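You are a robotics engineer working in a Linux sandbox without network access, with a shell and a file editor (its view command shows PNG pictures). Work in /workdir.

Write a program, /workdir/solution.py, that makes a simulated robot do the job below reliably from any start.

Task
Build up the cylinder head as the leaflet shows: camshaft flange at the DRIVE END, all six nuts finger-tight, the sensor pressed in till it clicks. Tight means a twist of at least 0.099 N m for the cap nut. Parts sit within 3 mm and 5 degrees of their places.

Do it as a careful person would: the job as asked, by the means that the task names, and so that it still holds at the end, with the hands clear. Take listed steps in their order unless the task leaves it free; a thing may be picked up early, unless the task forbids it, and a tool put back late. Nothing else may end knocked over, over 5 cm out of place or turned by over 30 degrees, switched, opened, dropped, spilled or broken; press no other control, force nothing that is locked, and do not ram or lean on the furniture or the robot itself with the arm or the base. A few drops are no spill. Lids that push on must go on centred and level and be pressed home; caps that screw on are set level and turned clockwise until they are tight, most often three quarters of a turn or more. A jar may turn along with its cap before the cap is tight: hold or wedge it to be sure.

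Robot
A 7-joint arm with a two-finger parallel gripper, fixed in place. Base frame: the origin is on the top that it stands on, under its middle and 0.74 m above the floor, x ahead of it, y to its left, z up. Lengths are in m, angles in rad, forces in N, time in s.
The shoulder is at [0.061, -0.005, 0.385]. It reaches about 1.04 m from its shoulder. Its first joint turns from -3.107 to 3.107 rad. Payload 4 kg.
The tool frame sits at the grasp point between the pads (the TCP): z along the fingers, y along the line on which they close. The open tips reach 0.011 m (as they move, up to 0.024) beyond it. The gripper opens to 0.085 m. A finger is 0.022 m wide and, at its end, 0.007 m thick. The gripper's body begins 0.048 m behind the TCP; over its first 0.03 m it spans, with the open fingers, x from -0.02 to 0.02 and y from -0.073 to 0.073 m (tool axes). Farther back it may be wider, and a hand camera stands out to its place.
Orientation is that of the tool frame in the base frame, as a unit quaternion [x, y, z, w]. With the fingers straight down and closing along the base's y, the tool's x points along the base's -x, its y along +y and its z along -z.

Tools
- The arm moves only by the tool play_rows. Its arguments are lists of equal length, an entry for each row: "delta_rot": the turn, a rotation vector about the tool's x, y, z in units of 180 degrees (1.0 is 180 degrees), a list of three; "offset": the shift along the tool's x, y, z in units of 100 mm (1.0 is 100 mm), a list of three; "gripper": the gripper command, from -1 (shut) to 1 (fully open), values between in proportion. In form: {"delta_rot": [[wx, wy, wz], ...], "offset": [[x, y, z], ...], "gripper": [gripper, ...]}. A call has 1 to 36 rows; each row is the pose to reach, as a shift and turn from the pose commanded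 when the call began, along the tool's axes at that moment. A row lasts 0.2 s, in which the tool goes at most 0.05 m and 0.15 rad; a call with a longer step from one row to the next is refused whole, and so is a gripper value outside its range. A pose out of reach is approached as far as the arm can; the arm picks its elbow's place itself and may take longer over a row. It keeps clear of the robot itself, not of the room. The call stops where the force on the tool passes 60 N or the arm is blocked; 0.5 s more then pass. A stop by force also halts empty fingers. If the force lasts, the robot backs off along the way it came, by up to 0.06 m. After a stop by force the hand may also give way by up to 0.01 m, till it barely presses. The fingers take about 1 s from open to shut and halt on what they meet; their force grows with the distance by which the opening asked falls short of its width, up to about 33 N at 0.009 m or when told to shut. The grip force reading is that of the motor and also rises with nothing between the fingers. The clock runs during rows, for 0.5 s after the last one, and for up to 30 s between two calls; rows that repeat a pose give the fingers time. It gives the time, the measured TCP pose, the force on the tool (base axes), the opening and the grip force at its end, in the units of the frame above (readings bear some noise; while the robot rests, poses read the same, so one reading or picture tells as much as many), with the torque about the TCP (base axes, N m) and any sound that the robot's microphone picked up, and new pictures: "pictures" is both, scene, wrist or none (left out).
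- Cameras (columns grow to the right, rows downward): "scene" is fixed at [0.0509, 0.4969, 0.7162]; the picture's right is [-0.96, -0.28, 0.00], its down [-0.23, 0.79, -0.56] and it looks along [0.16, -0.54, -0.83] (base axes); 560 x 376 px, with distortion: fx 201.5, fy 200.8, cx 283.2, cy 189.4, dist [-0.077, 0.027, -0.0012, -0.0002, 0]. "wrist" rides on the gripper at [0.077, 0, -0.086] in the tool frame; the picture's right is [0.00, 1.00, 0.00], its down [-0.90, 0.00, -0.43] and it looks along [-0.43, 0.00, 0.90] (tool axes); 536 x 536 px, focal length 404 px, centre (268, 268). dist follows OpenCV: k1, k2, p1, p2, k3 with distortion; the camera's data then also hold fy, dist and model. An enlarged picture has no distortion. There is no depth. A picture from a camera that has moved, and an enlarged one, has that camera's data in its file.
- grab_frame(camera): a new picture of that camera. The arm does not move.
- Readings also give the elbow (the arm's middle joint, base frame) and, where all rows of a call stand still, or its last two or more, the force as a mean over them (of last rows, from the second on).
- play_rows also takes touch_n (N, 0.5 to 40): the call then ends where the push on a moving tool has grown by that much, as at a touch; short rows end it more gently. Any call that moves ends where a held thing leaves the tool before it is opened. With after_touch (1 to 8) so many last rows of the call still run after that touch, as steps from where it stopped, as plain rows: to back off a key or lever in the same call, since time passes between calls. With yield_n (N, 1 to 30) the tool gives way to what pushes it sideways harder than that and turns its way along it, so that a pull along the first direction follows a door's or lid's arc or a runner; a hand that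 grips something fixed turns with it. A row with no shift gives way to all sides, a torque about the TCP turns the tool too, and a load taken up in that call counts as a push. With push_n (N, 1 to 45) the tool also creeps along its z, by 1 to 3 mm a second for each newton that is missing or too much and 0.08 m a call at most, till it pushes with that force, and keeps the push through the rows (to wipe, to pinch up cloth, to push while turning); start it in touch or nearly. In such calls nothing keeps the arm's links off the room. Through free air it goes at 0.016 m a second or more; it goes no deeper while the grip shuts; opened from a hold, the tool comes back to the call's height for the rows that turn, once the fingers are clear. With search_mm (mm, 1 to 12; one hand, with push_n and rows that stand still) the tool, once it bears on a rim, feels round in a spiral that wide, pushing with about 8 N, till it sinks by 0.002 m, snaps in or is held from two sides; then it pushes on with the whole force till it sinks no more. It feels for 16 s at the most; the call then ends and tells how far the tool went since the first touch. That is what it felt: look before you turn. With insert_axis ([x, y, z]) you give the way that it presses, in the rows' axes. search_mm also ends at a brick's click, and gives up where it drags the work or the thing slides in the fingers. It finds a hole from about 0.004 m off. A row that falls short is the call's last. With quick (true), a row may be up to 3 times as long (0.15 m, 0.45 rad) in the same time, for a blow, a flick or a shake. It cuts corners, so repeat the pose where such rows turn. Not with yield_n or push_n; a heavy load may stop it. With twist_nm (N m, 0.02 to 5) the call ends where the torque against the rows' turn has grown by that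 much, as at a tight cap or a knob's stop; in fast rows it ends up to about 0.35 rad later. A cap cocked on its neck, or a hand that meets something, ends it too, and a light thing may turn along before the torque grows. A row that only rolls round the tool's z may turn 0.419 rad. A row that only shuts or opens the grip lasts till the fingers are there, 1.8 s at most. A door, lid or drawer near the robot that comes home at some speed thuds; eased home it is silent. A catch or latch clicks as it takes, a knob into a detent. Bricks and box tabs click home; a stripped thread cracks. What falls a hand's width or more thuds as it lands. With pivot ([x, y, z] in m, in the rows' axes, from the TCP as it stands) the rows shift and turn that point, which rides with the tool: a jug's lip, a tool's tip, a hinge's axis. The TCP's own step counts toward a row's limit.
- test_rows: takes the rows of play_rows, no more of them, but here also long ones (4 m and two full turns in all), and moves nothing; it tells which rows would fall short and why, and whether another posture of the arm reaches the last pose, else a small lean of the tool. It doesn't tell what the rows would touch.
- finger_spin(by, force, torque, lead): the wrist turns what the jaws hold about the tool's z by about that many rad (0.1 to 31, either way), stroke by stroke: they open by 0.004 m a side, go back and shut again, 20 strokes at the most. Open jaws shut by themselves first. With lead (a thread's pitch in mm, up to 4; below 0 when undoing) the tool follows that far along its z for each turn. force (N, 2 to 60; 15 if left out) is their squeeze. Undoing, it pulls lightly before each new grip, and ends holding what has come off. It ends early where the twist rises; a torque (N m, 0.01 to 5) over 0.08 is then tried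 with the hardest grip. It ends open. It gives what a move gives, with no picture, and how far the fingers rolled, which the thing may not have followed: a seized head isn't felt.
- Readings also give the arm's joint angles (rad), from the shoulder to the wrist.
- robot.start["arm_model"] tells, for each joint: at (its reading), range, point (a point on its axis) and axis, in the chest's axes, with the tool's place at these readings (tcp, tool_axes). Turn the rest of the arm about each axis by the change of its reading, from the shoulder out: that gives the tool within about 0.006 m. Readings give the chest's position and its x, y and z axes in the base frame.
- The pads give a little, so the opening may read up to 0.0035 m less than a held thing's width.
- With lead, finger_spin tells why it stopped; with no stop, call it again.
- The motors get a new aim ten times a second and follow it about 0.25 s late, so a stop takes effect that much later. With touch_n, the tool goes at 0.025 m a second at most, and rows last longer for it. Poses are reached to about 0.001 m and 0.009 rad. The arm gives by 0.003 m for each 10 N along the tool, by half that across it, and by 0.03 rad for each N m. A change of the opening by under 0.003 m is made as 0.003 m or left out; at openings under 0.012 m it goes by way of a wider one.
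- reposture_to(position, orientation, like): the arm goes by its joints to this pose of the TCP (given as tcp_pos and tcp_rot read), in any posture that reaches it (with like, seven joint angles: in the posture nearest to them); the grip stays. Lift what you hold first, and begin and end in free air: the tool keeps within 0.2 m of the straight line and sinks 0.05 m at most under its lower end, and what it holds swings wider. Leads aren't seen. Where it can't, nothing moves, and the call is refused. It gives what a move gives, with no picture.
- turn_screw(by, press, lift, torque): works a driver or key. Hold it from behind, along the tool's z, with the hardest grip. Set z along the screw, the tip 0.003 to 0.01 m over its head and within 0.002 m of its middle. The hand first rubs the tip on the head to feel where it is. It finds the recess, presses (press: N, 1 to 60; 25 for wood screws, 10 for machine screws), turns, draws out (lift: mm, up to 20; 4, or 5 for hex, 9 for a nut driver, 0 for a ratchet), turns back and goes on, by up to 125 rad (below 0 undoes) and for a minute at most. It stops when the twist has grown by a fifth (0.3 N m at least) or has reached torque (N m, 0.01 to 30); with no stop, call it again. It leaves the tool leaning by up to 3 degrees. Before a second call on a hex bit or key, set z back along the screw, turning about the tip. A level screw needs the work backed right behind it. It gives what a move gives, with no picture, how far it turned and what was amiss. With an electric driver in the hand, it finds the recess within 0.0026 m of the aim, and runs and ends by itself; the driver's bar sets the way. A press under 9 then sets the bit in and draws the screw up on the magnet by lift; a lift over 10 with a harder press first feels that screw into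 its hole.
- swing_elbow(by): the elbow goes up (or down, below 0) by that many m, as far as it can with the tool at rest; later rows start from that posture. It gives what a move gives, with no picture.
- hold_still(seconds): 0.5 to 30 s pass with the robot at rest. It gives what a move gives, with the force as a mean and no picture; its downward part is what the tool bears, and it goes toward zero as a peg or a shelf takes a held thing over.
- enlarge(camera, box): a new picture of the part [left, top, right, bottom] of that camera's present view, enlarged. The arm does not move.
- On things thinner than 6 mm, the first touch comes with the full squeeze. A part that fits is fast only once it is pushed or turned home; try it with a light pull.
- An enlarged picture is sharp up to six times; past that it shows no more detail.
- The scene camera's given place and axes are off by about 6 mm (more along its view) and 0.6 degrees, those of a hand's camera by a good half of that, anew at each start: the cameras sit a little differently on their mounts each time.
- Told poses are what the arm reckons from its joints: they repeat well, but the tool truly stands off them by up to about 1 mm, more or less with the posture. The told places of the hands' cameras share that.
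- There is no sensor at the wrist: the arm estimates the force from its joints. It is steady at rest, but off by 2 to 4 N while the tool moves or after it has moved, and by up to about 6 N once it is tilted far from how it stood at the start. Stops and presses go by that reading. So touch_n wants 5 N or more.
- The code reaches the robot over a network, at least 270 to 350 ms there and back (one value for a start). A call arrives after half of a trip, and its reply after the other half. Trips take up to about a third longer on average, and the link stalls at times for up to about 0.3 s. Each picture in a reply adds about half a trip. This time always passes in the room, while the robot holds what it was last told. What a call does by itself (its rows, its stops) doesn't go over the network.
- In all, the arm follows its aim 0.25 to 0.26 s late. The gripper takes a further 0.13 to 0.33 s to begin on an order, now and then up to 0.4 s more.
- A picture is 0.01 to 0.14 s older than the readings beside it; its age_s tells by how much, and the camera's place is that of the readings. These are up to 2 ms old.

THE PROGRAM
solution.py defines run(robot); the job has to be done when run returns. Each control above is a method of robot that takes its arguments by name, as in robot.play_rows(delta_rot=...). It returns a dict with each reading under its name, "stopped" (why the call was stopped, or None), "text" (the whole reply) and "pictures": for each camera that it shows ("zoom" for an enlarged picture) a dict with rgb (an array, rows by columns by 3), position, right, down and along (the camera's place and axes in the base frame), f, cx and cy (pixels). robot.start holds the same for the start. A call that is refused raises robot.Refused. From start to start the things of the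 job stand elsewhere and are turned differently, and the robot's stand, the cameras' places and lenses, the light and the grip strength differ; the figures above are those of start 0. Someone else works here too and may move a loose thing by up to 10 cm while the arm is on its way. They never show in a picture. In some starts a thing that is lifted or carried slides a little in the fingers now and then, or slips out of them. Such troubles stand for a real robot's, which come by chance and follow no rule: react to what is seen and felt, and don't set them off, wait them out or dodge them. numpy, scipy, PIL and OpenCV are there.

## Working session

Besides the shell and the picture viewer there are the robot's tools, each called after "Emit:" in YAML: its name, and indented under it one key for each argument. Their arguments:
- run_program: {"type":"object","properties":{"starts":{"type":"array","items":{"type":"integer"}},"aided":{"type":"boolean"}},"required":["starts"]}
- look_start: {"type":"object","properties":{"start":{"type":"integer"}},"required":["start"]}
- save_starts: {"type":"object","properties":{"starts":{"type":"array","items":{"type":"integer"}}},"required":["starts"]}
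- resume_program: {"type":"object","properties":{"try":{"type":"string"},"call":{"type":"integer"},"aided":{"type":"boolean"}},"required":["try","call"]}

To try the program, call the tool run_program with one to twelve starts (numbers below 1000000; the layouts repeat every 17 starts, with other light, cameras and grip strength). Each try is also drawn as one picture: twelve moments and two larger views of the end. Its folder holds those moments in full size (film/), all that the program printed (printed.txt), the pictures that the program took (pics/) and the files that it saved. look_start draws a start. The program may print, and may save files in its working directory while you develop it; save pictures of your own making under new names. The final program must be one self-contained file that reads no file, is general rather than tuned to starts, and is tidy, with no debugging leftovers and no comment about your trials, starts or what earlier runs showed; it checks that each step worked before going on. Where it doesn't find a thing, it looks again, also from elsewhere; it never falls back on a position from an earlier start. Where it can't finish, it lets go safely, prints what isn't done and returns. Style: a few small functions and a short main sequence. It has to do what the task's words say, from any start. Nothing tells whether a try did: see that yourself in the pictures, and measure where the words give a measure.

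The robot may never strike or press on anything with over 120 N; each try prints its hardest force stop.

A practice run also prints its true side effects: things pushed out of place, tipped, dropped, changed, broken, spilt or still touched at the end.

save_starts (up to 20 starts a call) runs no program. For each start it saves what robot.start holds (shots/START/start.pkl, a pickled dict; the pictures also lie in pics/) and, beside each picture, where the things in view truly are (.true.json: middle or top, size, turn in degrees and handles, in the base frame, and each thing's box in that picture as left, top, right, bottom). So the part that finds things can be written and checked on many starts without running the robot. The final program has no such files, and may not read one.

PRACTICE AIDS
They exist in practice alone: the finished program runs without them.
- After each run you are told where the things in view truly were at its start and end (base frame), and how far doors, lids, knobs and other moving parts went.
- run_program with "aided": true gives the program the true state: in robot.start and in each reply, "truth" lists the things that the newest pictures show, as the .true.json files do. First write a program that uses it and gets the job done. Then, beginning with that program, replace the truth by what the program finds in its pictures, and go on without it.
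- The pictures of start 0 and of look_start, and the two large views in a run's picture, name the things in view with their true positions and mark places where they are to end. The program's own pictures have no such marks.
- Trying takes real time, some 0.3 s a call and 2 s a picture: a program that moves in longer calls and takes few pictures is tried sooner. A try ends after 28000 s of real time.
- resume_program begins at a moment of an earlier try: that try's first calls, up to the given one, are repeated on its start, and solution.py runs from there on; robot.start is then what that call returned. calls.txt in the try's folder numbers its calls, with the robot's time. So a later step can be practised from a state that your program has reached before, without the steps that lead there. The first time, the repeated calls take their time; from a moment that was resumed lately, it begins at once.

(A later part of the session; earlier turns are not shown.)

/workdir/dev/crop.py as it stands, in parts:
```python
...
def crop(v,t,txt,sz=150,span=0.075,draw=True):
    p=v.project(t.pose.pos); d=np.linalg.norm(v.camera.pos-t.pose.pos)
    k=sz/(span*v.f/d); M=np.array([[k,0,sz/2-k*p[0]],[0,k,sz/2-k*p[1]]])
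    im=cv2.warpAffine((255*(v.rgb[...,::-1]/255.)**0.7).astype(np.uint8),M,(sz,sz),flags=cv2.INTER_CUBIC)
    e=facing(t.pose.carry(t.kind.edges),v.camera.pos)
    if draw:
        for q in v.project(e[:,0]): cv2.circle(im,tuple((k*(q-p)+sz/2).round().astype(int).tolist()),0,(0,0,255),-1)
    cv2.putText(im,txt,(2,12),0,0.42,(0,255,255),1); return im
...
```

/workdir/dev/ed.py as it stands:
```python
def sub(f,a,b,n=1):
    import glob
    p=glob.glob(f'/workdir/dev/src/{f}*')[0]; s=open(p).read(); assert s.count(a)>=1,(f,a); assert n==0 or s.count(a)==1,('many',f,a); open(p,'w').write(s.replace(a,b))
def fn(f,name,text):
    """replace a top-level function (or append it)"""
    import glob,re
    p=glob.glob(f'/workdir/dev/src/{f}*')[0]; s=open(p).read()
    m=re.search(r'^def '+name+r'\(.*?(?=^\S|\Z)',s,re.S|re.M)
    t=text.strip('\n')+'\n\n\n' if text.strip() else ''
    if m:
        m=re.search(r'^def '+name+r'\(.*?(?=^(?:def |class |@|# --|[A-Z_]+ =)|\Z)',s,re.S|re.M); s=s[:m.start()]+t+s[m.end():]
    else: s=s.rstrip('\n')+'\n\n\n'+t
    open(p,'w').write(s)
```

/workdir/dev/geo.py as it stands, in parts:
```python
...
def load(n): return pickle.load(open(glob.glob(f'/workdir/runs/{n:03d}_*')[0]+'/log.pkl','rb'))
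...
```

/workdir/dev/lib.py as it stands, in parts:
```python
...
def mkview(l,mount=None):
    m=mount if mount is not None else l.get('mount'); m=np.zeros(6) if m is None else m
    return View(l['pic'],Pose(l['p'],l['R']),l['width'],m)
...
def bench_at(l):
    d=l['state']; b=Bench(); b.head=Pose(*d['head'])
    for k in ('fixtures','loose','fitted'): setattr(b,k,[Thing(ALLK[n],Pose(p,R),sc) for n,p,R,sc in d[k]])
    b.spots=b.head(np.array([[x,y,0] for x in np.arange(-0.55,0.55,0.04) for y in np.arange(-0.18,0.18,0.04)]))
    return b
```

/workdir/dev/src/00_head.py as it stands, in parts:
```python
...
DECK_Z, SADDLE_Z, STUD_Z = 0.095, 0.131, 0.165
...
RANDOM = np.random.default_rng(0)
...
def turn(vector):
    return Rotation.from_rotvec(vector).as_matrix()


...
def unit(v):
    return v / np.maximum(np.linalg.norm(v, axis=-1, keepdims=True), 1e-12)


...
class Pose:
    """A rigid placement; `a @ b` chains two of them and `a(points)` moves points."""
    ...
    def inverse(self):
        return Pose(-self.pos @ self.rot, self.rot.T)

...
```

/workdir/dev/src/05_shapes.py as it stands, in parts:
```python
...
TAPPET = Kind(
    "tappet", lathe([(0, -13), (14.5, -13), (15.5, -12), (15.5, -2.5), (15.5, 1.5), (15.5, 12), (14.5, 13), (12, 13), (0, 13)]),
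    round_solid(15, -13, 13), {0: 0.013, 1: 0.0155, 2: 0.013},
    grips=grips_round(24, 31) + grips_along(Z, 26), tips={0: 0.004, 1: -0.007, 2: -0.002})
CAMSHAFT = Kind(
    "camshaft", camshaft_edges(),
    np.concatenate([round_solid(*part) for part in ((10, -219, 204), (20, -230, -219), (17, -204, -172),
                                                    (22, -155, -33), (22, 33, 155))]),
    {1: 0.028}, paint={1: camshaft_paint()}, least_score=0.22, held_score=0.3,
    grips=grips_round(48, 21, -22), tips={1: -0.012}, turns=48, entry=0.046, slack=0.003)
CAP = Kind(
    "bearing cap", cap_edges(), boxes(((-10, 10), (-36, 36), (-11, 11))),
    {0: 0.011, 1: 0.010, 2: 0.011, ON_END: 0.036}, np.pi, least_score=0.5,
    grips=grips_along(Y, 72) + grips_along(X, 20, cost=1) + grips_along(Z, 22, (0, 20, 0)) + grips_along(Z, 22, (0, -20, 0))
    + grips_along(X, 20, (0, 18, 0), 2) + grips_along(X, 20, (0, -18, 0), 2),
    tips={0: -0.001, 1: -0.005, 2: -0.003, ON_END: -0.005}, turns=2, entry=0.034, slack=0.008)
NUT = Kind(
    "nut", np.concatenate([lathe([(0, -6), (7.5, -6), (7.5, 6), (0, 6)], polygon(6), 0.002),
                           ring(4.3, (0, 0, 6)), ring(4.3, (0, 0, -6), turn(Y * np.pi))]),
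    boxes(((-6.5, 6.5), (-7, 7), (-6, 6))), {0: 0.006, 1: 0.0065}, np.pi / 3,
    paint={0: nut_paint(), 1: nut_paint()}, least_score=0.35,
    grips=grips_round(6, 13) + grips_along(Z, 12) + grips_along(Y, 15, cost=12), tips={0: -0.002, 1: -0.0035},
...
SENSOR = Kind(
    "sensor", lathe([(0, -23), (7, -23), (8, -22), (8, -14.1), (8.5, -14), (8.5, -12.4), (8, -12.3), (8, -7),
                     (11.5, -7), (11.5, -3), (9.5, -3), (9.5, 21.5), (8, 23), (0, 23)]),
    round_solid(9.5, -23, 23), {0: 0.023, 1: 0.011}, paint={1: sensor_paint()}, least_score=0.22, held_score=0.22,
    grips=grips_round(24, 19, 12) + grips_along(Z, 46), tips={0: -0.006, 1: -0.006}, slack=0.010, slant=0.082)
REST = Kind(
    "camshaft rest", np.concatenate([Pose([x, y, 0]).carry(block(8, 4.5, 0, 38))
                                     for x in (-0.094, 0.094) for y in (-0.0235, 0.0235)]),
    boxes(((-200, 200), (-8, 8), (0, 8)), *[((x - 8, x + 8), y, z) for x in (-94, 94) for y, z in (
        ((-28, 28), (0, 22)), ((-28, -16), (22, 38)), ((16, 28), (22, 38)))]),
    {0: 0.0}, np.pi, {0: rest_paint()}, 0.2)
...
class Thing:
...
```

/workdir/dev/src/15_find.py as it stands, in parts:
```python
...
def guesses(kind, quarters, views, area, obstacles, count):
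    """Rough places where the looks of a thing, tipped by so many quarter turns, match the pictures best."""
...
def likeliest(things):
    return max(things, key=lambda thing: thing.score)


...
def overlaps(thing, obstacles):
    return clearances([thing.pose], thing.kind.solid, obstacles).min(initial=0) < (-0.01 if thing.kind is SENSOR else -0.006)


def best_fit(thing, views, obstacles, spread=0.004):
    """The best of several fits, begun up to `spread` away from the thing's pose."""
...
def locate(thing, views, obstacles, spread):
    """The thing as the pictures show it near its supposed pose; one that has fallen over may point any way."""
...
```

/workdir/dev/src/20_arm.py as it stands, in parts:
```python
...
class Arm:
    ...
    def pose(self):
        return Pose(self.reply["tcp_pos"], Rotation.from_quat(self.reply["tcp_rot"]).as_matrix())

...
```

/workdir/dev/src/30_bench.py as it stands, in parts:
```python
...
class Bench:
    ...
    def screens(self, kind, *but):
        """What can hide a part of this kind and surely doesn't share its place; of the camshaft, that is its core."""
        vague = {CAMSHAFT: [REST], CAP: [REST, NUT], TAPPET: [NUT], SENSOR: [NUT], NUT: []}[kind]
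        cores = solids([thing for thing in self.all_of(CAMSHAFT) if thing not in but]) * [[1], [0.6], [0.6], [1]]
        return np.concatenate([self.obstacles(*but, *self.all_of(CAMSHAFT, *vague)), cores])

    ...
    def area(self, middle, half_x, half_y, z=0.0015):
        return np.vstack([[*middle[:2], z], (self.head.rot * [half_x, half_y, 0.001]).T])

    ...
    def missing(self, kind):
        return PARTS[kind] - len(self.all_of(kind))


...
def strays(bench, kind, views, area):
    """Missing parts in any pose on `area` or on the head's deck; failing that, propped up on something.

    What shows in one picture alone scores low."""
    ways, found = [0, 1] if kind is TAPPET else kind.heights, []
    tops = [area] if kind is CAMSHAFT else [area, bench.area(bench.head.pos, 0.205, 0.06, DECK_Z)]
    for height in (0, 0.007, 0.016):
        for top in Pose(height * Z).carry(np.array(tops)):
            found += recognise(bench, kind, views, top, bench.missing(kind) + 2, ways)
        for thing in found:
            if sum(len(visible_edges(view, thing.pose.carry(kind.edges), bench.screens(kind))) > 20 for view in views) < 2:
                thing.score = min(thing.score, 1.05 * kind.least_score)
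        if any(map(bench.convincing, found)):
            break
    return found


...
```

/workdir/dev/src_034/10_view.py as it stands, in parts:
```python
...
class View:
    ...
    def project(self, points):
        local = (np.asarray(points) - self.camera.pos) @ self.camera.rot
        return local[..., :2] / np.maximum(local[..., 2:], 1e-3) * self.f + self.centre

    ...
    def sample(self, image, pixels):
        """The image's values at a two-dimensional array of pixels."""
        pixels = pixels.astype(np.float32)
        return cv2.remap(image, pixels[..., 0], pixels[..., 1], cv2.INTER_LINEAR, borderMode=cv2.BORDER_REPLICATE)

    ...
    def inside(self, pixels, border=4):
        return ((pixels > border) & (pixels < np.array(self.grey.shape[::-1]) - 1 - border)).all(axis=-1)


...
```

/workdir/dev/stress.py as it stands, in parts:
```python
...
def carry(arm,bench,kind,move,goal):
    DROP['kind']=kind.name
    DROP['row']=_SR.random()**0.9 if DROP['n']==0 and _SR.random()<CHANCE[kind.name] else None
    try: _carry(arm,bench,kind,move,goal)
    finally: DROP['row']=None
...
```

```bash
cd /workdir; sed -n '/^TAPPET = Kind/,$p' dev/src/05_shapes.py; cat dev/src/10_view.py; cat dev/t.py; cat dev/lib.py dev/crop.py
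```

```text
TAPPET = Kind(
    "tappet", lathe([(0, -13), (14.5, -13), (15.5, -12), (15.5, -2.5), (15.5, 1.5), (15.5, 12), (14.5, 13), (12, 13), (0, 13)]),
    round_solid(15, -13, 13), {0: 0.013, 1: 0.0155, 2: 0.013},
    grips=grips_round(24, 31) + grips_along(Z, 26), tips={0: 0.004, 1: -0.007, 2: -0.002})
CAMSHAFT = Kind(
    "camshaft", camshaft_edges(),
    np.concatenate([round_solid(*part) for part in ((10, -219, 204), (20, -230, -219), (17, -204, -172),
                                                    (22, -155, -33), (22, 33, 155))]),
    {1: 0.028}, paint={1: camshaft_paint()}, least_score=0.22, held_score=0.3,
    grips=grips_round(48, 21, -22), tips={1: -0.012}, turns=48, entry=0.046, slack=0.003)
CAP = Kind(
    "bearing cap", cap_edges(), boxes(((-10, 10), (-36, 36), (-11, 11))),
    {0: 0.011, 1: 0.010, 2: 0.011, ON_END: 0.036}, np.pi, least_score=0.5,
    grips=grips_along(Y, 72) + grips_along(X, 20, cost=1) + grips_along(Z, 22, (0, 20, 0)) + grips_along(Z, 22, (0, -20, 0))
    + grips_along(X, 20, (0, 18, 0), 2) + grips_along(X, 20, (0, -18, 0), 2),
    tips={0: -0.001, 1: -0.005, 2: -0.003, ON_END: -0.005}, turns=2, entry=0.034, slack=0.008)
NUT = Kind(
    "nut", np.concatenate([lathe([(0, -6), (7.5, -6), (7.5, 6), (0, 6)], polygon(6), 0.002),
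                           ring(4.3, (0, 0, 6)), ring(4.3, (0, 0, -6), turn(Y * np.pi))]),
    boxes(((-6.5, 6.5), (-7, 7), (-6, 6))), {0: 0.006, 1: 0.0065}, np.pi / 3,
    paint={0: nut_paint(), 1: nut_paint()}, least_score=0.35,
    grips=grips_round(6, 13) + grips_along(Z, 12) + grips_along(Y, 15, cost=12), tips={0: -0.002, 1: -0.0035},
    entry=0.004, slack=0.0015)
SENSOR = Kind(
    "sensor", lathe([(0, -23), (7, -23), (8, -22), (8, -14.1), (8.5, -14), (8.5, -12.4), (8, -12.3), (8, -7),
                     (11.5, -7), (11.5, -3), (9.5, -3), (9.5, 21.5), (8, 23), (0, 23)]),
    round_solid(9.5, -23, 23), {0: 0.023, 1: 0.011}, paint={1: sensor_paint()}, least_score=0.22, held_score=0.22,
    grips=grips_round(24, 19, 12) + grips_along(Z, 46), tips={0: -0.006, 1: -0.006}, slack=0.010, slant=0.082)
REST = Kind(
    "camshaft rest", np.concatenate([Pose([x, y, 0]).carry(block(8, 4.5, 0, 38))
                                     for x in (-0.094, 0.094) for y in (-0.0235, 0.0235)]),
    boxes(((-200, 200), (-8, 8), (0, 8)), *[((x - 8, x + 8), y, z) for x in (-94, 94) for y, z in (
        ((-28, 28), (0, 22)), ((-28, -16), (22, 38)), ((16, 28), (22, 38)))]),
    {0: 0.0}, np.pi, {0: rest_paint()}, 0.2)
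STAND = Kind(
    "sensor stand", np.concatenate([lathe([(0, -9), (18, -9), (18, 9), (0, 9)]), ring(8.5, (0, 0, 9))]),
    round_solid(18, -9, 9), {0: 0.009})
LEAFLET = Kind(
    "leaflet", np.array(line(-0.21 * X, 0.42 * X, [(Z, Z)], 0.01)),
    Pose(rot=turn(-X * 0.475)).carry(boxes(((-225, 225), (-5, 100), (0, 300)))), {0: 0.0}, np.pi / 2,
    {0: leaflet_paint()})
HEAD = Kind(
    "cylinder head", np.concatenate([ring(6.7, 1000 * hole) for hole in BOLT_HOLES]),
    boxes(((-214, 214), (-68.5, 68.5), (0, 94)),
          *[((-214, 214), (61 * s, 68.5 * s), (95, 101)) for s in (1, -1)],
          *[((207 * s, 214 * s), (-68, 68), (95, 101)) for s in (1, -1)],
          *[((x - 20, x + 20), (-93, 93), (0, 15)) for x in (-165, 165)],
          *[((x - 8, x + 8), (-90, 90), (15, 21)) for x in (-165, 165)],
          *[((x - 10, x + 10), (-36, 36), (95, 131)) for x in (-188, 0, 188)],
          *[((x - 4, x + 4), (y - 4, y + 4), (131, 165)) for x in (-188, 0, 188) for y in (-26, 26)]), {0: 0.0})
NOTHING = np.zeros((0, 4, 3))
SMALL_PART = boxes(((-10, 10), (-10, 10), (0, 30)))
UNDER_FLANGE = boxes(((-231, -214), (-21, 21), (30, 131)))
ROBOT_PLATE = boxes(((-120, 120), (-140, 220), (0, 100)))
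ROBOT_COLUMNS = boxes(((0, 120), (-60, 60), (100, 450)), ((-85, -35), (145, 195), (100, 900)))
BENCH_TOP = boxes(((-2000, 2000), (-2000, 2000), (-100, -2)))
LOW_CLUTTER = boxes(((-2000, 2000), (-2000, 2000), (-100, 30)))


@dataclass(eq=False)
class Thing:
    kind: Kind
    pose: Pose
    score: float = 0.0

    @property
    def solid(self):
        return self.pose.carry(self.kind.solid)

    @property
    def upward(self):
        """The direction in it that points up once it has settled on a level top."""
        axis = max([side * axis for axis in self.pose.rot.T for side in (1, -1)], key=lambda axis: axis[2])
        return unit(axis - self.kind.slant * (self.quarters == 1) * self.pose.rot[:, 2])

    @property
    def quarters(self):
        """How far it is tipped: 0 (upright), 1 (on its side), 2 (upside down) or ON_END."""
        x, y, z = self.pose.rot[2]
        return max(self.kind.heights, key={0: z, 1: np.hypot(x, y * (self.kind is not CAP)), 2: -z, ON_END: abs(y)}.get)

    @property
    def fallen(self):
        return self.quarters == 1 and 0 in self.kind.heights

    def flipped(self):
        return replace(self, pose=self.pose @ Pose(rot=turn(X * np.pi)))

    def twins(self):
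        """The poses in which it has the same outline."""
        both = [self, self.flipped()] if self.kind in (NUT, TAPPET) else [self]
        return [one.pose @ spun(yaw) for one in both for yaw in np.arange(0, 6.28, self.kind.yaw_span or 0.02)]

    @property
    def plausible(self):
        return self.score > self.kind.least_score


# ---------------------------------------------------------------- pictures

class View:
    """A picture of the hand camera; `mount` corrects the camera's told place and axes."""

    def __init__(self, picture, tool, width, mount):
        self.rgb = picture["rgb"]
        self.grey = self.rgb.mean(axis=2, dtype=np.float32)
        self.field, self.tones = edge_field(self.rgb), tones(self.rgb)
        self.fingers = tool.carry(hand_boxes(width)[:-1])
        axes = np.array([picture[k] for k in ("right", "down", "along")]).T
        self.told = Pose(picture["position"], Rotation.from_matrix(axes).as_matrix())
        self.f, self.centre = picture["f"], np.array([picture["cx"], picture["cy"]]) - 0.5
        self.correct(mount)

    def correct(self, mount):
        self.camera = self.told @ Pose().nudged(mount)

    def project(self, points):
        local = (np.asarray(points) - self.camera.pos) @ self.camera.rot
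        return local[..., :2] / np.maximum(local[..., 2:], 1e-3) * self.f + self.centre

    def on_plane(self, pixels, z):
        flat = (np.asarray(pixels) - self.centre) / self.f
        rays = np.concatenate([flat, np.ones_like(flat[..., :1])], axis=-1) @ self.camera.rot.T
        return self.camera.pos + rays * (z - self.camera.pos[2]) / np.minimum(rays[..., 2:], -1e-3)

    def sample(self, image, pixels):
        """The image's values at a two-dimensional array of pixels."""
        pixels = pixels.astype(np.float32)
        return cv2.remap(image, pixels[..., 0], pixels[..., 1], cv2.INTER_LINEAR, borderMode=cv2.BORDER_REPLICATE)

    def from_above(self, corner, pixel, size):
        """The picture spread on the plane of `corner`, at so many metres a pixel."""
        local = self.camera.inverse() @ corner
        lens = np.array([[self.f, 0, self.centre[0]], [0, self.f, self.centre[1]], [0, 0, 1]])
        rgb = cv2.GaussianBlur(self.rgb, (0, 0), 0.3 * pixel * self.f / abs(self.camera.pos[2] - corner.pos[2]))
        return cv2.warpPerspective(rgb, lens @ np.c_[local.rot[:, :2] * pixel, local.pos], size,
                                   flags=cv2.INTER_LINEAR | cv2.WARP_INVERSE_MAP, borderMode=cv2.BORDER_REPLICATE)

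    def inside(self, pixels, border=4):
        return ((pixels > border) & (pixels < np.array(self.grey.shape[::-1]) - 1 - border)).all(axis=-1)


def edge_field(rgb):
    """For each pixel a vector that is near 1 long on an edge and points along twice the angle of its normal."""
    image = cv2.GaussianBlur(rgb.astype(np.float32), (0, 0), 0.7)
    gx, gy = cv2.Sobel(image, -1, 1, 0) / 8, cv2.Sobel(image, -1, 0, 1) / 8
    field = np.dstack([(gx * gx - gy * gy).mean(axis=2), (2 * gx * gy).mean(axis=2)])
    return field / (cv2.dilate(np.hypot(field[..., 0], field[..., 1]), np.ones((3, 3))) + 6)[..., None]


def tones(rgb):
    """How light (logarithmic), green, warm and yellow each pixel is."""
    red, green, blue = rgb.astype(np.float32).transpose(2, 0, 1)
    greener = (green - np.maximum(red, blue)).clip(0)
    return np.dstack([np.log(((red + green + blue) / 3).clip(0, 200) + 10),
                      (greener - cv2.blur(greener, (9, 9))).clip(0, 8) / 4, (red - blue) / (red + blue + 20),
                      (np.minimum(green, red) - blue - (red - green).clip(0)).clip(0) / (green + 30)])


def doubled(normals):
    return np.c_[normals[:, 0] ** 2 - normals[:, 1] ** 2, 2 * normals[:, 0] * normals[:, 1]]


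def grown(mask, pixels):
    return cv2.dilate(mask.astype(np.uint8), cv2.getStructuringElement(cv2.MORPH_ELLIPSE, (2 * pixels + 1,) * 2)) > 0


def bolt_hole_pixels(view):
    """Middles of the round black spots that have the size of a bolt hole and bright metal all round."""
    grey = cv2.GaussianBlur(view.grey, (0, 0), 0.7)
    bright = cv2.morphologyEx(grey, cv2.MORPH_CLOSE, np.ones((41, 41)))
    count, labels, stats, middles = cv2.connectedComponentsWithStats((grey < 0.4 * bright).astype(np.uint8))
    found = []
    for i in range(1, count):
        x, y, w, h, area = stats[i]
        if not 40 < area < 2500 or not view.inside(np.array([[x, y], [x + w, y + h]]), 6).all():
            continue
        window = np.s_[y - 6:y + h + 6, x - 6:x + w + 6]
        spot = labels[window] == i
        outline = view.on_plane(np.argwhere(spot & grown(~spot, 1))[:, ::-1] + [x - 6, y - 6], DECK_Z)
        radii = np.linalg.norm(outline - view.on_plane(middles[i], DECK_Z), axis=1)
        around = grey[window][grown(spot, 4) & ~grown(spot, 2)]
        metal = np.median(around)
        if 0.005 < radii.mean() < 0.0075 and radii.std() < 0.0006 and metal > 70 and around.min() > 0.6 * metal:
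            weight = np.clip((0.8 * metal - grey[window]) / (0.5 * metal), 0, 1) * grown(spot, 2)
            rows, columns = np.mgrid[window]
            found.append([np.average(columns, weights=weight), np.average(rows, weights=weight)])
    return np.array(found).reshape(-1, 2)


def match_bolt_holes(views):
    """The head's rough pose (up to a half turn) that explains most black spots, or None."""
    spots = np.vstack([view.on_plane(bolt_hole_pixels(view), DECK_Z) for view in views])
    best, best_score = None, 5.0
    for a, b in itertools.combinations(spots, 2):
        for p, q in itertools.permutations(BOLT_HOLES, 2):
            if abs(np.linalg.norm(a - b) - np.linalg.norm(p - q)) > 0.006 or p[1] > 0:
                continue
            rot = turn(Z * (heading(a - b) - heading(p - q)))
            head = Pose((a + b) / 2 - rot @ (p + q) / 2, rot)
            gaps = np.linalg.norm(head(BOLT_HOLES)[:, None] - spots, axis=2).min(axis=1)
            score = np.clip(1 - (gaps / 0.012) ** 2, 0, 1).sum()
            if score > best_score:
                best, best_score = head, score
    return best


def calibrate(views, head):
    """Fit the head's pose and the camera's mount to the bolt holes."""
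    matches = []
    for view in views:
        pixels = bolt_hole_pixels(view)
        gaps = np.linalg.norm(view.on_plane(pixels, DECK_Z)[:, None] - head(BOLT_HOLES), axis=2)
        near = gaps.min(axis=1) < 0.015
        matches.append((view, pixels[near], BOLT_HOLES[gaps.argmin(axis=1)[near]]))

    def moved(x):
        return head.nudged(np.r_[x[6:9], 0, 0, x[9]])

    def misfit(x):
        for view in views:
            view.correct(x[:6])
        errors = [(view.project(moved(x)(holes)) - pixels).ravel() for view, pixels, holes in matches]
        return np.concatenate(errors + [x[:6] / 0.03, [moved(x).pos[2] / 0.0005]])

    fit = least_squares(misfit, np.zeros(10), x_scale=0.001, loss="soft_l1", f_scale=0.5)
    misfit(fit.x)
    return moved(fit.x), fit.x[:6]


def sensor_end_forward(views, head):
    """Of the head's two possible poses, the one that has the word SENSOR where it belongs."""
    patch = np.stack(np.meshgrid(np.linspace(0.115, 0.145, 40), np.linspace(0.024, 0.028, 5), [DECK_Z]), -1)[:, :, 0]

    def lettering(pose):
        pixels = [(view, view.project(pose(patch))) for view in views]
        values = [view.sample(view.grey, p) for view, p in pixels if view.inside(p).all()]
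        return np.median([np.median(np.abs(np.diff(v))) / v.mean() for v in values if v.mean() > 60] or [0])

    return max(head, head @ Pose(rot=turn(Z * np.pi)), key=lettering)


exec(open('dev/crop.py').read())
def D(b,t): return f'{np.round(b.head.inverse()(t.pose.pos)*1000).astype(int).tolist()} t{np.degrees(np.arccos(t.pose.rot[2,2])):.0f} s{t.score:.2f}'
def askew(thing, views, obstacles):
    edges, views = thing.kind.edges[::4], [view for view in views if view.inside(view.project(thing.pose.pos))]
    places, turns = RANDOM.normal(thing.pose.pos, 0.009, (6000, 3)), Rotation.random(6000, RANDOM)
    for spread in np.linspace(1, 0.3, 12):
        moved = (edges.reshape(-1, 3) @ turns.inv().as_matrix()).reshape(len(places), -1, 4, 3)
        points, total, count = moved[:, :, 0] + places[:, None], 0, 10
        for view in views:
            shown = (np.einsum("pnij,pnj->pni", moved[:, :, 2:], view.camera.pos - points) > 0).all(axis=2)
            pixels = view.project(points)
            ways = doubled(unit(view.project(points + 1e-4 * moved[:, :, 1]) - pixels))
            field = view.sample(cv2.GaussianBlur(view.field, (0, 0), B * spread), pixels)
            total, count = total - ((field * ways).sum(axis=2) * shown).sum(axis=1), count + shown.sum(axis=1)
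        best = np.argsort(-total / count)[:100].repeat(15)
        steps = RANDOM.normal(0, spread, (1500, 6)) * (np.arange(1500)[:, None] % 15 > 0)
        places, turns = places[best] + 0.003 * steps[:, :3], Rotation.from_rotvec(0.15 * steps[:, 3:]) * turns[best]
    starts = [Thing(thing.kind, Pose(places[i], turns[i].as_matrix() @ turn(Y * roll))) for i in range(0, 90, 15) for roll in np.arange(4) * np.pi / 2]
    return likeliest(best_fit(start, views, obstacles, 0) for start in starts)
B=float(sys.argv[1])
for n,s,idx,p in ((35,15,(217,218,219),(98,-134,31)),(35,15,range(238,247),(98,-134,31)),(34,1,(96,97,98),(-88,-90,40)),(34,1,(115,116,117),(-88,-90,40))):
    L=load(n,s); b=bench_at(L[idx[0]]); V=[mkview(L[i]) for i in idx]; ob=b.screens(CAP); P=b.head(np.array(p)/1000)
    for z,q in ((0.016,0),(0.016,1),(0,3)):
        G=guesses(CAP,q,V,b.area(P,0.18,0.18,z),ob,8); t0=time.time()
        G=[(k,g) for k,g in enumerate(G) if np.linalg.norm((g.pose.pos-P)[:2])<0.035][:2]
        print(s,z,q,[(k,D(b,askew(g,V,ob))) for k,g in G],round(time.time()-t0,1))
import glob,pickle,json,sys
exec(''.join(open(f).read() for f in sorted(glob.glob('/workdir/dev/src/*.py'))))
np.set_printoptions(precision=4,suppress=True,linewidth=170)
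sys.path.insert(0,'/workdir/dev')
from mont import mont
def rundir(n,s=None): return glob.glob(f'/workdir/runs/{n:03d}_start{s if s is not None else "*"}')[0]
def load(n,s=None):
    d=rundir(n,s); L=pickle.load(open(d+'/log.pkl','rb'))
    for i,l in enumerate(L):
        if 'pic' in l and 'rgb' not in l['pic']: l['pic']['rgb']=cv2.imread(f'{d}/p{i}.jpg')[...,::-1].copy()
    return L
def mkview(l,mount=None):
    m=mount if mount is not None else l.get('mount'); m=np.zeros(6) if m is None else m
    return View(l['pic'],Pose(l['p'],l['R']),l['width'],m)
class Fake:
    def __init__(s,st): s.start=st
def fakearm(s=0): return Arm(Fake(pickle.load(open(f'/workdir/shots/{s}/start.pkl','rb'))))
SURVEY=survey
def survey(s): return load({1:10,0:11}.get(s,12 if s<10 else 13),s)
def truths(L):
    T=[]
    for l in [dict(truth=L[-1]['start'].get('truth'))]+L[:-1]:
        t=l.get('truth')
        if not t: continue
        if isinstance(t,dict): t=sum(t.values(),[]) if all(isinstance(v,list) for v in t.values()) else t
        for e in t:
            m=e['centre']
            if not any(q['name']==e['name'] and np.linalg.norm(np.array(q['centre'])-m)<0.008 for q in T): T.append(e)
    return T
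def ortho(v,frame,ur,vr,res,grid=0.01,axes=(0,1),gamma=0.7):
    u=np.arange(ur[0],ur[1],res); w=np.arange(vr[1],vr[0],-res)
    P=np.zeros((len(w),len(u),3)); P[...,axes[0]]=u[None]; P[...,axes[1]]=w[:,None]
    im=v.sample(v.rgb.astype(np.float32),v.project(frame(P)))[...,::-1]
    im=(255*(np.clip(im,0,255)/255.)**gamma).astype(np.uint8).copy()
    if grid:
        o=im.copy()
        for g in np.arange(np.ceil(ur[0]/grid),ur[1]/grid):
            x=int(round((g*grid-ur[0])/res)); cv2.line(o,(x,0),(x,9999),(0,255,0),1); cv2.putText(im,str(int(round(g*grid*1000))),(x+1,10),0,0.4,(0,0,255),1)
        for g in np.arange(np.ceil(vr[0]/grid),vr[1]/grid):
            y=int(round((vr[1]-g*grid)/res)); cv2.line(o,(0,y),(9999,y),(0,255,0),1); cv2.putText(im,str(int(round(g*grid*1000))),(1,y-1),0,0.4,(0,0,255),1)
        im=cv2.addWeighted(im,0.8,o,0.2,0)
    return im
DB=pickle.load(open('/workdir/dev/db.pkl','rb'))

KINDS={'bucket tappet':TAPPET,'bearing cap':CAP,'cap nut':NUT,'camshaft sensor':SENSOR,'camshaft':CAMSHAFT,'camshaft rest':REST,'sensor stand':STAND}
def true_thing(t):
    k=KINDS[t['name']]; p=Pose(t['centre'],turn(Z*np.radians(t['yaw'])))
    if k is CAMSHAFT: p=p@Pose([0.0125,0,0],turn(Y*np.pi/2))
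    if k is REST: p=p.at_height(0)
    if k is SENSOR and t['tilt']>45: p=p@Pose(rot=turn(Y*np.radians(95)))
    return Thing(k,p)
def overlay(v,things,box=None,scale=1,obst=None):
    im=(255*(v.rgb[...,::-1]/255.)**0.7).astype(np.uint8); im=cv2.resize(im,None,fx=scale,fy=scale,interpolation=cv2.INTER_CUBIC)
    for t in things:
        e=visible_edges(v,t.pose.carry(t.kind.edges),np.zeros((0,4,3)) if obst is None else obst)
        for p in v.project(e[:,0]): cv2.circle(im,tuple(np.round(((p+0.5)*scale-0.5)*8).astype(int).tolist()),10,(0,0,255),-1,cv2.LINE_AA,3)
    return im
def views_of(s):
    L=survey(s); m=np.array(DB[s]['mount'])
    return [mkview(l,m) for l in L[:-1]]

HEAD_SOLID=HEAD.solid; ROBOT_SOLID=np.concatenate([ROBOT_PLATE,ROBOT_COLUMNS])
COUNT={CAMSHAFT:1,REST:1,STAND:1,CAP:3,TAPPET:8,NUT:6,SENSOR:1}
def bench_of(s):
    d=pickle.load(open(f'/workdir/dev/found{s}.pkl','rb')); K={k.name:k for k in KINDS.values()}
    b=Bench(); b.head=Pose(*d['head']); b.fixtures=[Thing(HEAD,b.head),Thing(LEAFLET,Pose(*d['leaf']))]
    for n,p,R,sc in d['things']: (b.loose if K[n] in PARTS else b.fixtures).append(Thing(K[n],Pose(p,R),sc))
    b.spots=d['spots']
    return b

ALLK={k.name:k for k in (TAPPET,CAMSHAFT,CAP,NUT,SENSOR,REST,STAND,LEAFLET,HEAD)}
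def bench_at(l):
    d=l['state']; b=Bench(); b.head=Pose(*d['head'])
    for k in ('fixtures','loose','fitted'): setattr(b,k,[Thing(ALLK[n],Pose(p,R),sc) for n,p,R,sc in d[k]])
    b.spots=b.head(np.array([[x,y,0] for x in np.arange(-0.55,0.55,0.04) for y in np.arange(-0.18,0.18,0.04)]))
    return b
exec(open('/workdir/dev/lib.py').read())
import time
cv2.setNumThreads(1)
def crop(v,t,txt,sz=150,span=0.075,draw=True):
    p=v.project(t.pose.pos); d=np.linalg.norm(v.camera.pos-t.pose.pos)
    k=sz/(span*v.f/d); M=np.array([[k,0,sz/2-k*p[0]],[0,k,sz/2-k*p[1]]])
    im=cv2.warpAffine((255*(v.rgb[...,::-1]/255.)**0.7).astype(np.uint8),M,(sz,sz),flags=cv2.INTER_CUBIC)
    e=facing(t.pose.carry(t.kind.edges),v.camera.pos)
    if draw:
        for q in v.project(e[:,0]): cv2.circle(im,tuple((k*(q-p)+sz/2).round().astype(int).tolist()),0,(0,0,255),-1)
    cv2.putText(im,txt,(2,12),0,0.42,(0,255,255),1); return im
def sheet(rows,sz=150):
    n=max(map(len,rows)); cv2.imwrite('/workdir/dev/a.png',np.vstack([np.hstack(r+[np.zeros((sz,sz,3),np.uint8)]*(n-len(r))) for r in rows]))
def seeing(L,idx,p,ob):
    out=[]
    for i in idx:
        if i<len(L) and 'pic' in L[i]:
            v=mkview(L[i])
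            if v.inside(v.project(p),15) and not hidden(v.camera.pos,np.array([p]),np.concatenate([v.fingers,ob]))[0]: out.append((i,v))
    return out
```

```bash
cd /workdir; export OMP_NUM_THREADS=1 OPENBLAS_NUM_THREADS=1; cp -r dev/src dev/src_035; python3 - <<'E'
exec(open('dev/ed.py').read())
sub('30','CAP: [REST, NUT], TAPPET: [NUT], SENSOR','CAP: [REST, NUT, SENSOR], TAPPET: [NUT, SENSOR], SENSOR')
sub('30','''    tops = [area] if kind is CAMSHAFT else [area, bench.area(bench.head.pos, 0.205, 0.06, DECK_Z)]
    for height in (0, 0.007, 0.016):
        for top in Pose(height * Z).carry(np.array(tops)):
''','''    deck = [] if kind is CAMSHAFT else [bench.area(bench.head.pos, 0.205, 0.06, DECK_Z)]
    for tops in ([area, *deck], *[Pose(height * Z).carry(area[None]) for height in (0.007, 0.016)]):
        for top in tops:
''')
fn('10','doubled','''
def doubled(normals):
    x, y = normals[..., 0], normals[..., 1]
    return np.stack([x * x - y * y, 2 * x * y], axis=-1)
''')
E
timeout 550 python3 dev/t.py 2
```

```text
15 0.016 0 [(1, '[99, -134, 31] t46 s0.66'), (7, '[99, -134, 31] t46 s0.66')] 5.2
15 0.016 1 [(4, '[99, -134, 31] t46 s0.66')] 2.6
15 0 3 [] 0.0
15 0.016 0 [(4, '[99, -135, 31] t46 s0.66')] 4.0
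15 0.016 1 [] 0.0
15 0 3 [] 0.0
1 0.016 0 [(3, '[-55, -114, 11] t17 s0.43')] 2.4
1 0.016 1 [(1, '[-135, -78, 18] t74 s0.36'), (4, '[-121, -109, 9] t98 s0.30')] 5.0
1 0 3 [(0, '[-92, -62, 40] t76 s0.43'), (5, '[-88, -90, 40] t78 s0.55')] 5.3
1 0.016 0 [(4, '[-83, -110, -5] t96 s0.42'), (5, '[-62, -114, 16] t94 s0.45')] 4.8
1 0.016 1 [(2, '[-76, -113, 20] t96 s0.40')] 2.5
1 0 3 [(0, '[-57, -98, 13] t98 s0.42'), (7, '[-88, -91, 40] t78 s0.58')] 5.1
```

```bash
cd /workdir; export OMP_NUM_THREADS=1 OPENBLAS_NUM_THREADS=1; python3 - <<'E'
exec(open('dev/ed.py').read())
fn('15','tumbled','''
def edge_scores(edges, places, turns, views, blur):
    """How well these edges show in the blurred pictures, for many poses at once."""
    moved = (edges.reshape(-1, 3) @ turns.inv().as_matrix()).reshape(len(places), -1, 4, 3)
    points, total, count = moved[:, :, 0] + places[:, None], 0, 10
    for view in views:
        shown = (np.einsum("pnij,pnj->pni", moved[:, :, 2:], view.camera.pos - points) > 0).all(axis=2)
        pixels = view.project(points)
        ways = doubled(unit(view.project(points + 1e-4 * moved[:, :, 1]) - pixels))
        found = view.sample(cv2.GaussianBlur(view.field, (0, 0), blur), pixels)
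        total, count = total - ((found * ways).sum(axis=2) * shown).sum(axis=1), count + shown.sum(axis=1)
    return total / count


def tumbled(cap, views, obstacles):
    """The best fit of a bearing cap that may lean any way, by a random search that narrows down."""
    places, turns = RANDOM.normal(cap.pose.pos, 0.009, (6000, 3)), Rotation.random(6000, RANDOM)
    for spread in np.linspace(1, 0.3, 12):
        best = np.argsort(-edge_scores(CAP.edges[::4], places, turns, views, 2 * spread))[:100].repeat(15)
        steps = RANDOM.normal(0, spread, (1500, 6)) * (np.arange(1500)[:, None] % 15 > 0)
        places, turns = places[best] + 0.003 * steps[:, :3], Rotation.from_rotvec(0.15 * steps[:, 3:]) * turns[best]
    starts = [Pose(places[i], turns[i].as_matrix() @ turn(Y * k * np.pi / 2)) for i in range(0, 90, 15) for k in range(4)]
    return likeliest([cap] + [best_fit(Thing(CAP, pose), views, obstacles, 0) for pose in starts])
''')
E
cat dev/stress.py dev/stress2.py dev/debug.py; cat > dev/t.py <<'E'
exec(open('dev/crop.py').read())
def D(b,t): return f'{np.round(b.head.inverse()(t.pose.pos)*1000).astype(int).tolist()} t{np.degrees(np.arccos(t.pose.rot[2,2])):.0f} s{t.score:.2f}'
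C=((35,15,(217,218,219),(98,-134,31)),(34,1,(96,97,98),(-88,-90,40)),(35,15,range(238,247),(98,-134,31)),(34,1,(115,116,117),(-88,-90,40)))
for n,s,idx,p in C[int(sys.argv[1])::2]:
    L=load(n,s); b=bench_at(L[idx[0]]); V=[mkview(L[i]) for i in idx]; P=b.head(np.array(p)/1000); t0=time.time()
    print(s,b.missing(CAP),[D(b,t) for t in strays(b,CAP,V,b.area(P+[0.03,0.02,0],0.18,0.18))],round(time.time()-t0,1),flush=True)
E
(timeout 550 python3 dev/t.py 0 & timeout 550 python3 dev/t.py 1; wait)
```

```text
# ---- development only: let go of parts on purpose to exercise the recovery
_SR=np.random.default_rng(); DROP=dict(row=None,n=0); CHANCE={'tappet':0.5,'bearing cap':0.8,'nut':0.65,'sensor':0.9,'camshaft':0.3}
_Spy=Spy
class Spy(_Spy):
    def __getattr__(s,name):
        f=_Spy.__getattr__(s,name)
        if name!='play_rows': return f
        def g(**kw):
            k=DROP['row']
            if k is None or 'touch_n' in kw or len(kw['gripper'])<6: return f(**kw)
            DROP['row']=None; n=len(kw['gripper']); P=SEEN['bench'].head.inverse()(SEEN['arm'].aim(np.array(kw['offset'])/10)); ok=[i for i in range(2,n-2) if CHANCE.get('anywhere') or (np.abs(P[i+1,:2])>[0.24,0.095]).any()]
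            if not ok: return f(**kw)
            k=ok[int(k*len(ok))]
            kw={a:b[:k+2] for a,b in kw.items()}; w=min(1,(s.last['width']+0.03)/0.0425-1)
            kw['gripper'][k-1:]=[w]*len(kw['gripper'][k-1:])
            f(**kw); r=dict(f(delta_rot=[[0,0,0]],offset=[[0,0,0]],gripper=[-1.0]))
            print(f'DROP {DROP["kind"]} row {k}/{n}',_mm(SEEN['bench'].head.inverse()(r['tcp_pos'])))
            r['stopped']='the held thing left the tool'; r['text']+='\nthe held thing left the tool'; DROP['n']+=1
            return r
        return g
_carry=carry
def carry(arm,bench,kind,move,goal):
    DROP['kind']=kind.name
    DROP['row']=_SR.random()**0.9 if DROP['n']==0 and _SR.random()<CHANCE[kind.name] else None
    try: _carry(arm,bench,kind,move,goal)
    finally: DROP['row']=None
def true_strays(bench,kind,since):
    out={}
    for l in LOG[since:]:
        for t in l.get('truth') or []:
            p=np.array(t['centre'])
            if t['name'] in {'tappet':['bucket tappet'],'nut':['cap nut'],'sensor':['camshaft sensor']}.get(kind.name,[kind.name]):
                if not any(o.kind is kind and np.linalg.norm(o.pose.pos-p)<0.015 for o in bench.loose+bench.fitted): out[tuple(np.round(p,2))]=t
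    return list(out.values())
_search=search
def search(arm,bench,kind,last=None):
    DROP['searches']+=1; n=len(LOG)
    if DROP['searches']>7 or last is None and DROP['wide']>0: raise Failed('gave up searching')
    DROP['wide']+=last is None
    _search(arm,bench,kind,last)
    DROP['strays']=true_strays(bench,kind,n)
    print(' strays',[(_mm(bench.head.inverse()(t['centre'])),round(t.get('tilt',0))) for t in DROP['strays']])
_fit_part=fit_part
def fit_part(arm,bench,kind,seat):
    DROP.update(n=0,searches=0,wide=0,strays=[]); n=len(LOG)
    if kind is NUT and any(abs(x-bench.head.inverse()(seat.pos)[0])<0.01 for x in DROP.get('nocap',[])): return
    try:
        _fit_part(arm,bench,kind,seat)
        if kind is NUT: bench.fitted[-1].pose=seat.raised(0.0065)
        if DROP['n']: print('RECOVERED',kind.name,bench.mishaps)
    except Failed as e:
        print('GAVEUP',kind.name,e,[(_mm(bench.head.inverse()(t['centre'])),round(t.get('tilt',0))) for t in DROP['strays']],'pics',n,len(LOG))
        if kind is CAMSHAFT: raise
        if kind is CAP: DROP.setdefault('nocap',[]).append(bench.head.inverse()(seat.pos)[0])
        withdraw(arm)
        for t in DROP['strays'][-1:]:
            with suppress(Mishap): view_spot(arm,bench,np.array(t['centre']),0.28,3)
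        bench.fitted.append(Thing(kind,seat))
def screw_down(arm,bench,seat):
    inspect(arm, bench, NUT, seat, 0.0101)
CHANCE.update({'tappet':0.7,'bearing cap':0.8,'sensor':0.9,'camshaft':0.35})
_steps=steps
def steps(): return [s for s in _steps() if s[0] is not NUT]
# ---- development only
import pickle, time, sys
LOG=[]; SEEN={}
cv2.setNumThreads(1)
np.set_printoptions(precision=4,suppress=True,linewidth=170)
_Arm,_Bench=Arm,Bench
class Arm(_Arm):
    def __init__(s,robot): _Arm.__init__(s,robot); SEEN['arm']=s
class Bench(_Bench):
    def __init__(s): _Bench.__init__(s); SEEN['bench']=s
def dump_things(L): return [(t.kind.name,t.pose.pos,t.pose.rot,t.score) for t in L]
def state():
    b=SEEN.get('bench')
    return None if b is None else dict(head=(b.head.pos,b.head.rot),fixtures=dump_things(b.fixtures),loose=dump_things(b.loose),fitted=dump_things(b.fitted))
class Spy:
    def __init__(s,robot): s.r=robot; s.start=robot.start; s.Refused=robot.Refused; s.last=robot.start; s.n=0; s.t0=time.time()
    def __getattr__(s,name):
        def f(**kw):
            s.n+=1
            r=getattr(s.r,name)(**kw)
            fr=sys._getframe(1); st=[]
            while fr and len(st)<6: st.append(fr.f_code.co_name); fr=fr.f_back
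            st=[n for n in st if n not in('play','call','look','<listcomp>','<genexpr>')]
            if name in('grab_frame','enlarge'):
                pic=dict(list(r['pictures'].values())[0]); rgb=pic.pop('rgb')
                cv2.imwrite(f'p{len(LOG)}.jpg',rgb[...,::-1],[cv2.IMWRITE_JPEG_QUALITY,97,cv2.IMWRITE_JPEG_SAMPLING_FACTOR,cv2.IMWRITE_JPEG_SAMPLING_FACTOR_444])
                LOG.append(dict(tag=f'c{s.n} '+st[0],pic=pic,p=np.array(s.last['tcp_pos']),R=Rotation.from_quat(s.last['tcp_rot']).as_matrix(),width=s.last['width'],truth=r.get('truth'),mount=SEEN['arm'].mount.copy(),call=s.n,state=state()))
                print(f'  [{s.n}] pic {len(LOG)-1} {st[0]}')
                if len(LOG)%10==0: pickle.dump(LOG,open('log.pkl','wb'))
            elif name!='test_rows':
                s.last=r
                known=('clock','tcp_','wrist_','width','grip_force','joint angles','elbow','joints allow','chest')
                extra=[l for l in r['text'].split('\n') if not l.startswith(known)]
                o=' '.join(f'{k}={v}' for k,v in kw.items() if k not in('delta_rot','offset','gripper','position','orientation','like','insert_axis'))
                if name=='play_rows': o+=f" n{len(kw['gripper'])}"
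                else: o=name+' '+str(np.round(r['joint angles'],1).tolist())
                h=SEEN['bench'].head; R=Rotation.from_quat(r['tcp_rot']).as_matrix()
                e='H'+str((h.inverse()(r['tcp_pos'])*1000).round(1).tolist()).replace(' ','')
                print(f"  [{s.n}] {st[0]}<{st[1]} {o} t{r['clock']:.0f} {e} L{np.degrees(np.arccos(min(1,-R[2,2]))):.0f} F{np.round(r['wrist_force']).astype(int).tolist()} w{r['width']*1000:.1f} e{100*unit(np.cross(Z,SEEN['arm'].wrist(Pose(r['tcp_pos'],R))))@(r['elbow']-SEEN['arm'].shoulder):.0f} j{np.round(r['joint angles'][4:],1).tolist()}".replace(', ',','),' | '.join(extra))
            return r
        return f
def _wrap(name,show):
    f=globals()[name]
    def g(*a,**k):
        r=f(*a,**k)
        if sys._getframe(1).f_code.co_name not in ('<genexpr>','<listcomp>','find') : print(' '+show(r,*a))
        return r
    globals()[name]=g
def _mm(v): return str((np.asarray(v)*1000).round().astype(int).tolist()).replace(' ','')
def _H(t): h=SEEN['bench'].head; return f"{t.kind.name} q{t.quarters} {_mm(h.inverse()(t.pose.pos))} ax{_mm(h.rot.T@t.pose.rot[:,2]/10)} s{t.score:.2f}"
_wrap('plan',lambda m,arm,b,t,seat:f"plan {_H(t)} c{m.cost:.0f} w{m.width*1000:.0f} {m.exact} {m.final}")
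_wrap('locate',lambda r,t,*a:f"locate {_H(r)} d{_mm(difference(t.pose,r.pose))}")
_wrap('find',lambda r,k,*a:f"find {k.name}: "+'; '.join(_H(t)[len(k.name):] for t in r))
_wrap('right_way_round',lambda r,t,*a:f"ends {_H(r)}")
_wrap('correct_hold',lambda r,arm,b,k,m,v:f"held {_mm(m.hold.pos)}")
_wrap('inspect',lambda r,arm,b,k,*a:f"seated {k.name} {r[1]*1000:.1f}")
_wrap('run_nut_down',lambda r,*a:f"tight {r}")
15 1 [] 21.2
1 1 ['[-142, -87, 55] t74 s0.50'] 49.1
15 1 [] 40.2
1 1 ['[-20, -256, -4] t100 s0.52', '[43, -255, 0] t80 s0.51', '[-19, -256, -7] t100 s0.52'] 57.0
```

```bash
cd /workdir; export OMP_NUM_THREADS=1 OPENBLAS_NUM_THREADS=1; cat > dev/t.py <<'E'
exec(open('dev/crop.py').read())
def D(b,t): return f'{np.round(b.head.inverse()(t.pose.pos)*1000).astype(int).tolist()} t{np.degrees(np.arccos(t.pose.rot[2,2])):.0f} s{t.score:.2f}'
C=((35,15,(217,218,219),(98,-134,31)),(34,1,(96,97,98),(-88,-90,40)),(35,15,range(238,247),(98,-134,31)),(34,1,(115,116,117),(-88,-90,40)))
T=tumbled
def tumbled(c,*a): return c
for n,s,idx,p in C[int(sys.argv[1])::2]:
    L=load(n,s); b=bench_at(L[idx[0]]); V=[mkview(L[i]) for i in idx]; P=b.head(np.array(p)/1000); ob=b.screens(CAP); out=[]
    for z in (0.0015,0.0085,0.0175):
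      for q in range(4):
        G=guesses(CAP,q,V,b.area(P+[0.03,0.02,0],0.18,0.18,z),ob,40); free=[not overlaps(g,ob) for g in G]
        for k,g in enumerate(G):
            if np.linalg.norm((g.pose.pos-P)[:2])<0.03 and sum(free[:k])<6:
                l=locate(g,V,ob,0); t=T(l,[v for v in V if v.inside(v.project(l.pose.pos))],ob); out.append(f'{s} {z} q{q} k{k} free {free[k]} {D(b,l)} -> {D(b,t)} {overlaps(t,ob)}')
    print('\n'.join(out),'\n',flush=True)
E
(timeout 550 python3 dev/t.py 0 & timeout 550 python3 dev/t.py 1; wait)
```

```text
15 0.0015 q0 k7 free True [100, -139, 17] tnan s0.22 -> [99, -134, 31] t46 s0.66 False
15 0.0015 q1 k7 free True [96, -136, 13] t90 s0.20 -> [99, -134, 31] t46 s0.66 False
15 0.0015 q2 k22 free True [99, -143, 15] t180 s0.19 -> [99, -134, 31] t46 s0.66 False
15 0.0015 q2 k24 free True [100, -136, 15] t180 s0.21 -> [99, -134, 31] t46 s0.66 False
15 0.0085 q0 k4 free True [99, -139, 19] t0 s0.23 -> [99, -134, 31] t46 s0.66 False
15 0.0085 q1 k6 free True [97, -134, 19] t84 s0.24 -> [99, -134, 31] t46 s0.66 False
15 0.0085 q2 k21 free True [97, -135, 21] t180 s0.21 -> [99, -134, 31] t46 s0.66 False
15 0.0085 q2 k25 free True [97, -144, 20] t180 s0.26 -> [99, -134, 31] t46 s0.66 False
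15 0.0085 q2 k26 free True [112, -140, 20] t180 s0.17 -> [99, -129, 27] t76 s0.28 False
15 0.0175 q0 k2 free True [91, -137, 28] t0 s0.20 -> [99, -134, 31] t46 s0.66 False
15 0.0175 q0 k7 free True [101, -128, 27] t0 s0.20 -> [99, -134, 31] t46 s0.66 False
15 0.0175 q0 k10 free True [77, -134, 28] tnan s0.18 -> [99, -134, 31] t46 s0.66 False
15 0.0175 q0 k11 free True [104, -142, 27] t0 s0.18 -> [99, -134, 31] t46 s0.66 False
15 0.0175 q1 k3 free True [98, -134, 28] t90 s0.23 -> [99, -134, 31] t46 s0.66 False
15 0.0175 q2 k10 free True [110, -140, 28] t180 s0.18 -> [99, -134, 31] t46 s0.66 False 

1 0.0015 q0 k8 free True [-102, -114, 13] t0 s0.19 -> [-72, -114, 2] t90 s0.35 False
1 0.0015 q0 k12 free False [-114, -96, 14] t0 s0.22 -> [-141, -74, 3] t106 s0.35 True
1 0.0015 q1 k5 free True [-120, -103, 12] t90 s0.29 -> [-126, -77, 17] t72 s0.32 True
1 0.0015 q1 k6 free False [-111, -94, 10] t84 s0.30 -> [-111, -94, 10] t84 s0.30 False
1 0.0015 q2 k6 free True [-102, -114, 13] tnan s0.19 -> [-54, -113, -3] t18 s0.41 False
1 0.0015 q2 k12 free True [-111, -101, 13] t180 s0.23 -> [-87, -111, 9] t95 s0.42 False
1 0.0015 q3 k0 free True [-87, -83, 37] t90 s0.30 -> [-92, -62, 39] t76 s0.43 True
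1 0.0085 q0 k6 free True [-100, -114, 19] t0 s0.21 -> [-97, -112, -1] t89 s0.27 False
1 0.0085 q1 k5 free True [-116, -109, 17] t85 s0.36 -> [-116, -109, 17] t85 s0.36 False
1 0.0085 q1 k9 free True [-119, -104, 18] t90 s0.30 -> [-88, -91, 41] t78 s0.56 False
1 0.0085 q2 k7 free True [-101, -115, 19] t180 s0.19 -> [-112, -124, 7] t92 s0.28 False
1 0.0085 q2 k16 free True [-109, -110, 21] t180 s0.17 -> [-94, -113, 14] t88 s0.25 False
1 0.0085 q2 k18 free True [-108, -102, 20] t180 s0.22 -> [-95, -115, 14] t96 s0.26 False
1 0.0085 q3 k0 free True [-85, -84, 42] t90 s0.29 -> [-94, -61, 37] t77 s0.40 True
1 0.0175 q0 k2 free True [-98, -116, 29] t0 s0.19 -> [-72, -113, 20] t94 s0.38 False
1 0.0175 q2 k3 free True [-98, -115, 29] t180 s0.19 -> [-74, -112, 5] t22 s0.43 False
1 0.0175 q2 k7 free True [-105, -104, 30] t180 s0.23 -> [-86, -111, 11] t85 s0.40 False
1 0.0175 q3 k0 free True [-82, -87, 52] t90 s0.27 -> [-89, -66, 63] t105 s0.34 True 

1 0.0015 q2 k19 free True [-100, -108, 12] t180 s0.17 -> [-79, -111, -1] t96 s0.42 False
1 0.0015 q3 k0 free True [-87, -83, 36] t90 s0.31 -> [-88, -91, 40] t78 s0.58 False
1 0.0085 q0 k10 free True [-105, -110, 19] t0 s0.22 -> [-81, -113, 24] t96 s0.37 False
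1 0.0085 q2 k12 free True [-105, -111, 19] tnan s0.21 -> [-49, -118, 2] t9 s0.44 False
1 0.0085 q3 k0 free True [-87, -84, 43] t90 s0.31 -> [-64, -100, 28] t98 s0.39 False
1 0.0085 q3 k5 free True [-112, -104, 45] t90 s0.28 -> [-99, -113, 48] t90 s0.38 False
1 0.0175 q2 k7 free True [-100, -116, 27] t180 s0.24 -> [-62, -135, 15] t85 s0.38 False
1 0.0175 q3 k2 free True [-87, -86, 53] t90 s0.29 -> [-60, -103, 51] t98 s0.37 False
1 0.0175 q3 k3 free True [-112, -105, 52] t90 s0.30 -> [-92, -101, 70] t92 s0.38 False 

15 0.0015 q0 k1 free True [99, -141, 15] tnan s0.23 -> [99, -135, 31] t46 s0.66 False
15 0.0015 q0 k13 free True [103, -128, 13] t0 s0.18 -> [99, -135, 31] t46 s0.66 False
15 0.0015 q2 k12 free True [98, -137, 13] t180 s0.21 -> [99, -135, 31] t46 s0.66 False
15 0.0015 q2 k13 free True [99, -144, 14] t180 s0.18 -> [99, -135, 31] t46 s0.66 False
15 0.0085 q0 k3 free True [100, -141, 18] t0 s0.23 -> [99, -135, 31] t46 s0.66 False
15 0.0085 q1 k3 free True [100, -138, 17] t90 s0.32 -> [99, -135, 31] t46 s0.66 False
15 0.0175 q0 k4 free True [114, -148, 27] t0 s0.18 -> [99, -135, 31] t46 s0.66 False
15 0.0175 q2 k3 free True [69, -143, 27] tnan s0.16 -> [31, -148, 33] t87 s0.35 False 
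/workdir/dev/t.py:2: RuntimeWarning: invalid value encountered in arccos
  def D(b,t): return f'{np.round(b.head.inverse()(t.pose.pos)*1000).astype(int).tolist()} t{np.degrees(np.arccos(t.pose.rot[2,2])):.0f} s{t.score:.2f}'
/workdir/dev/t.py:2: RuntimeWarning: invalid value encountered in arccos
  def D(b,t): return f'{np.round(b.head.inverse()(t.pose.pos)*1000).astype(int).tolist()} t{np.degrees(np.arccos(t.pose.rot[2,2])):.0f} s{t.score:.2f}'
```

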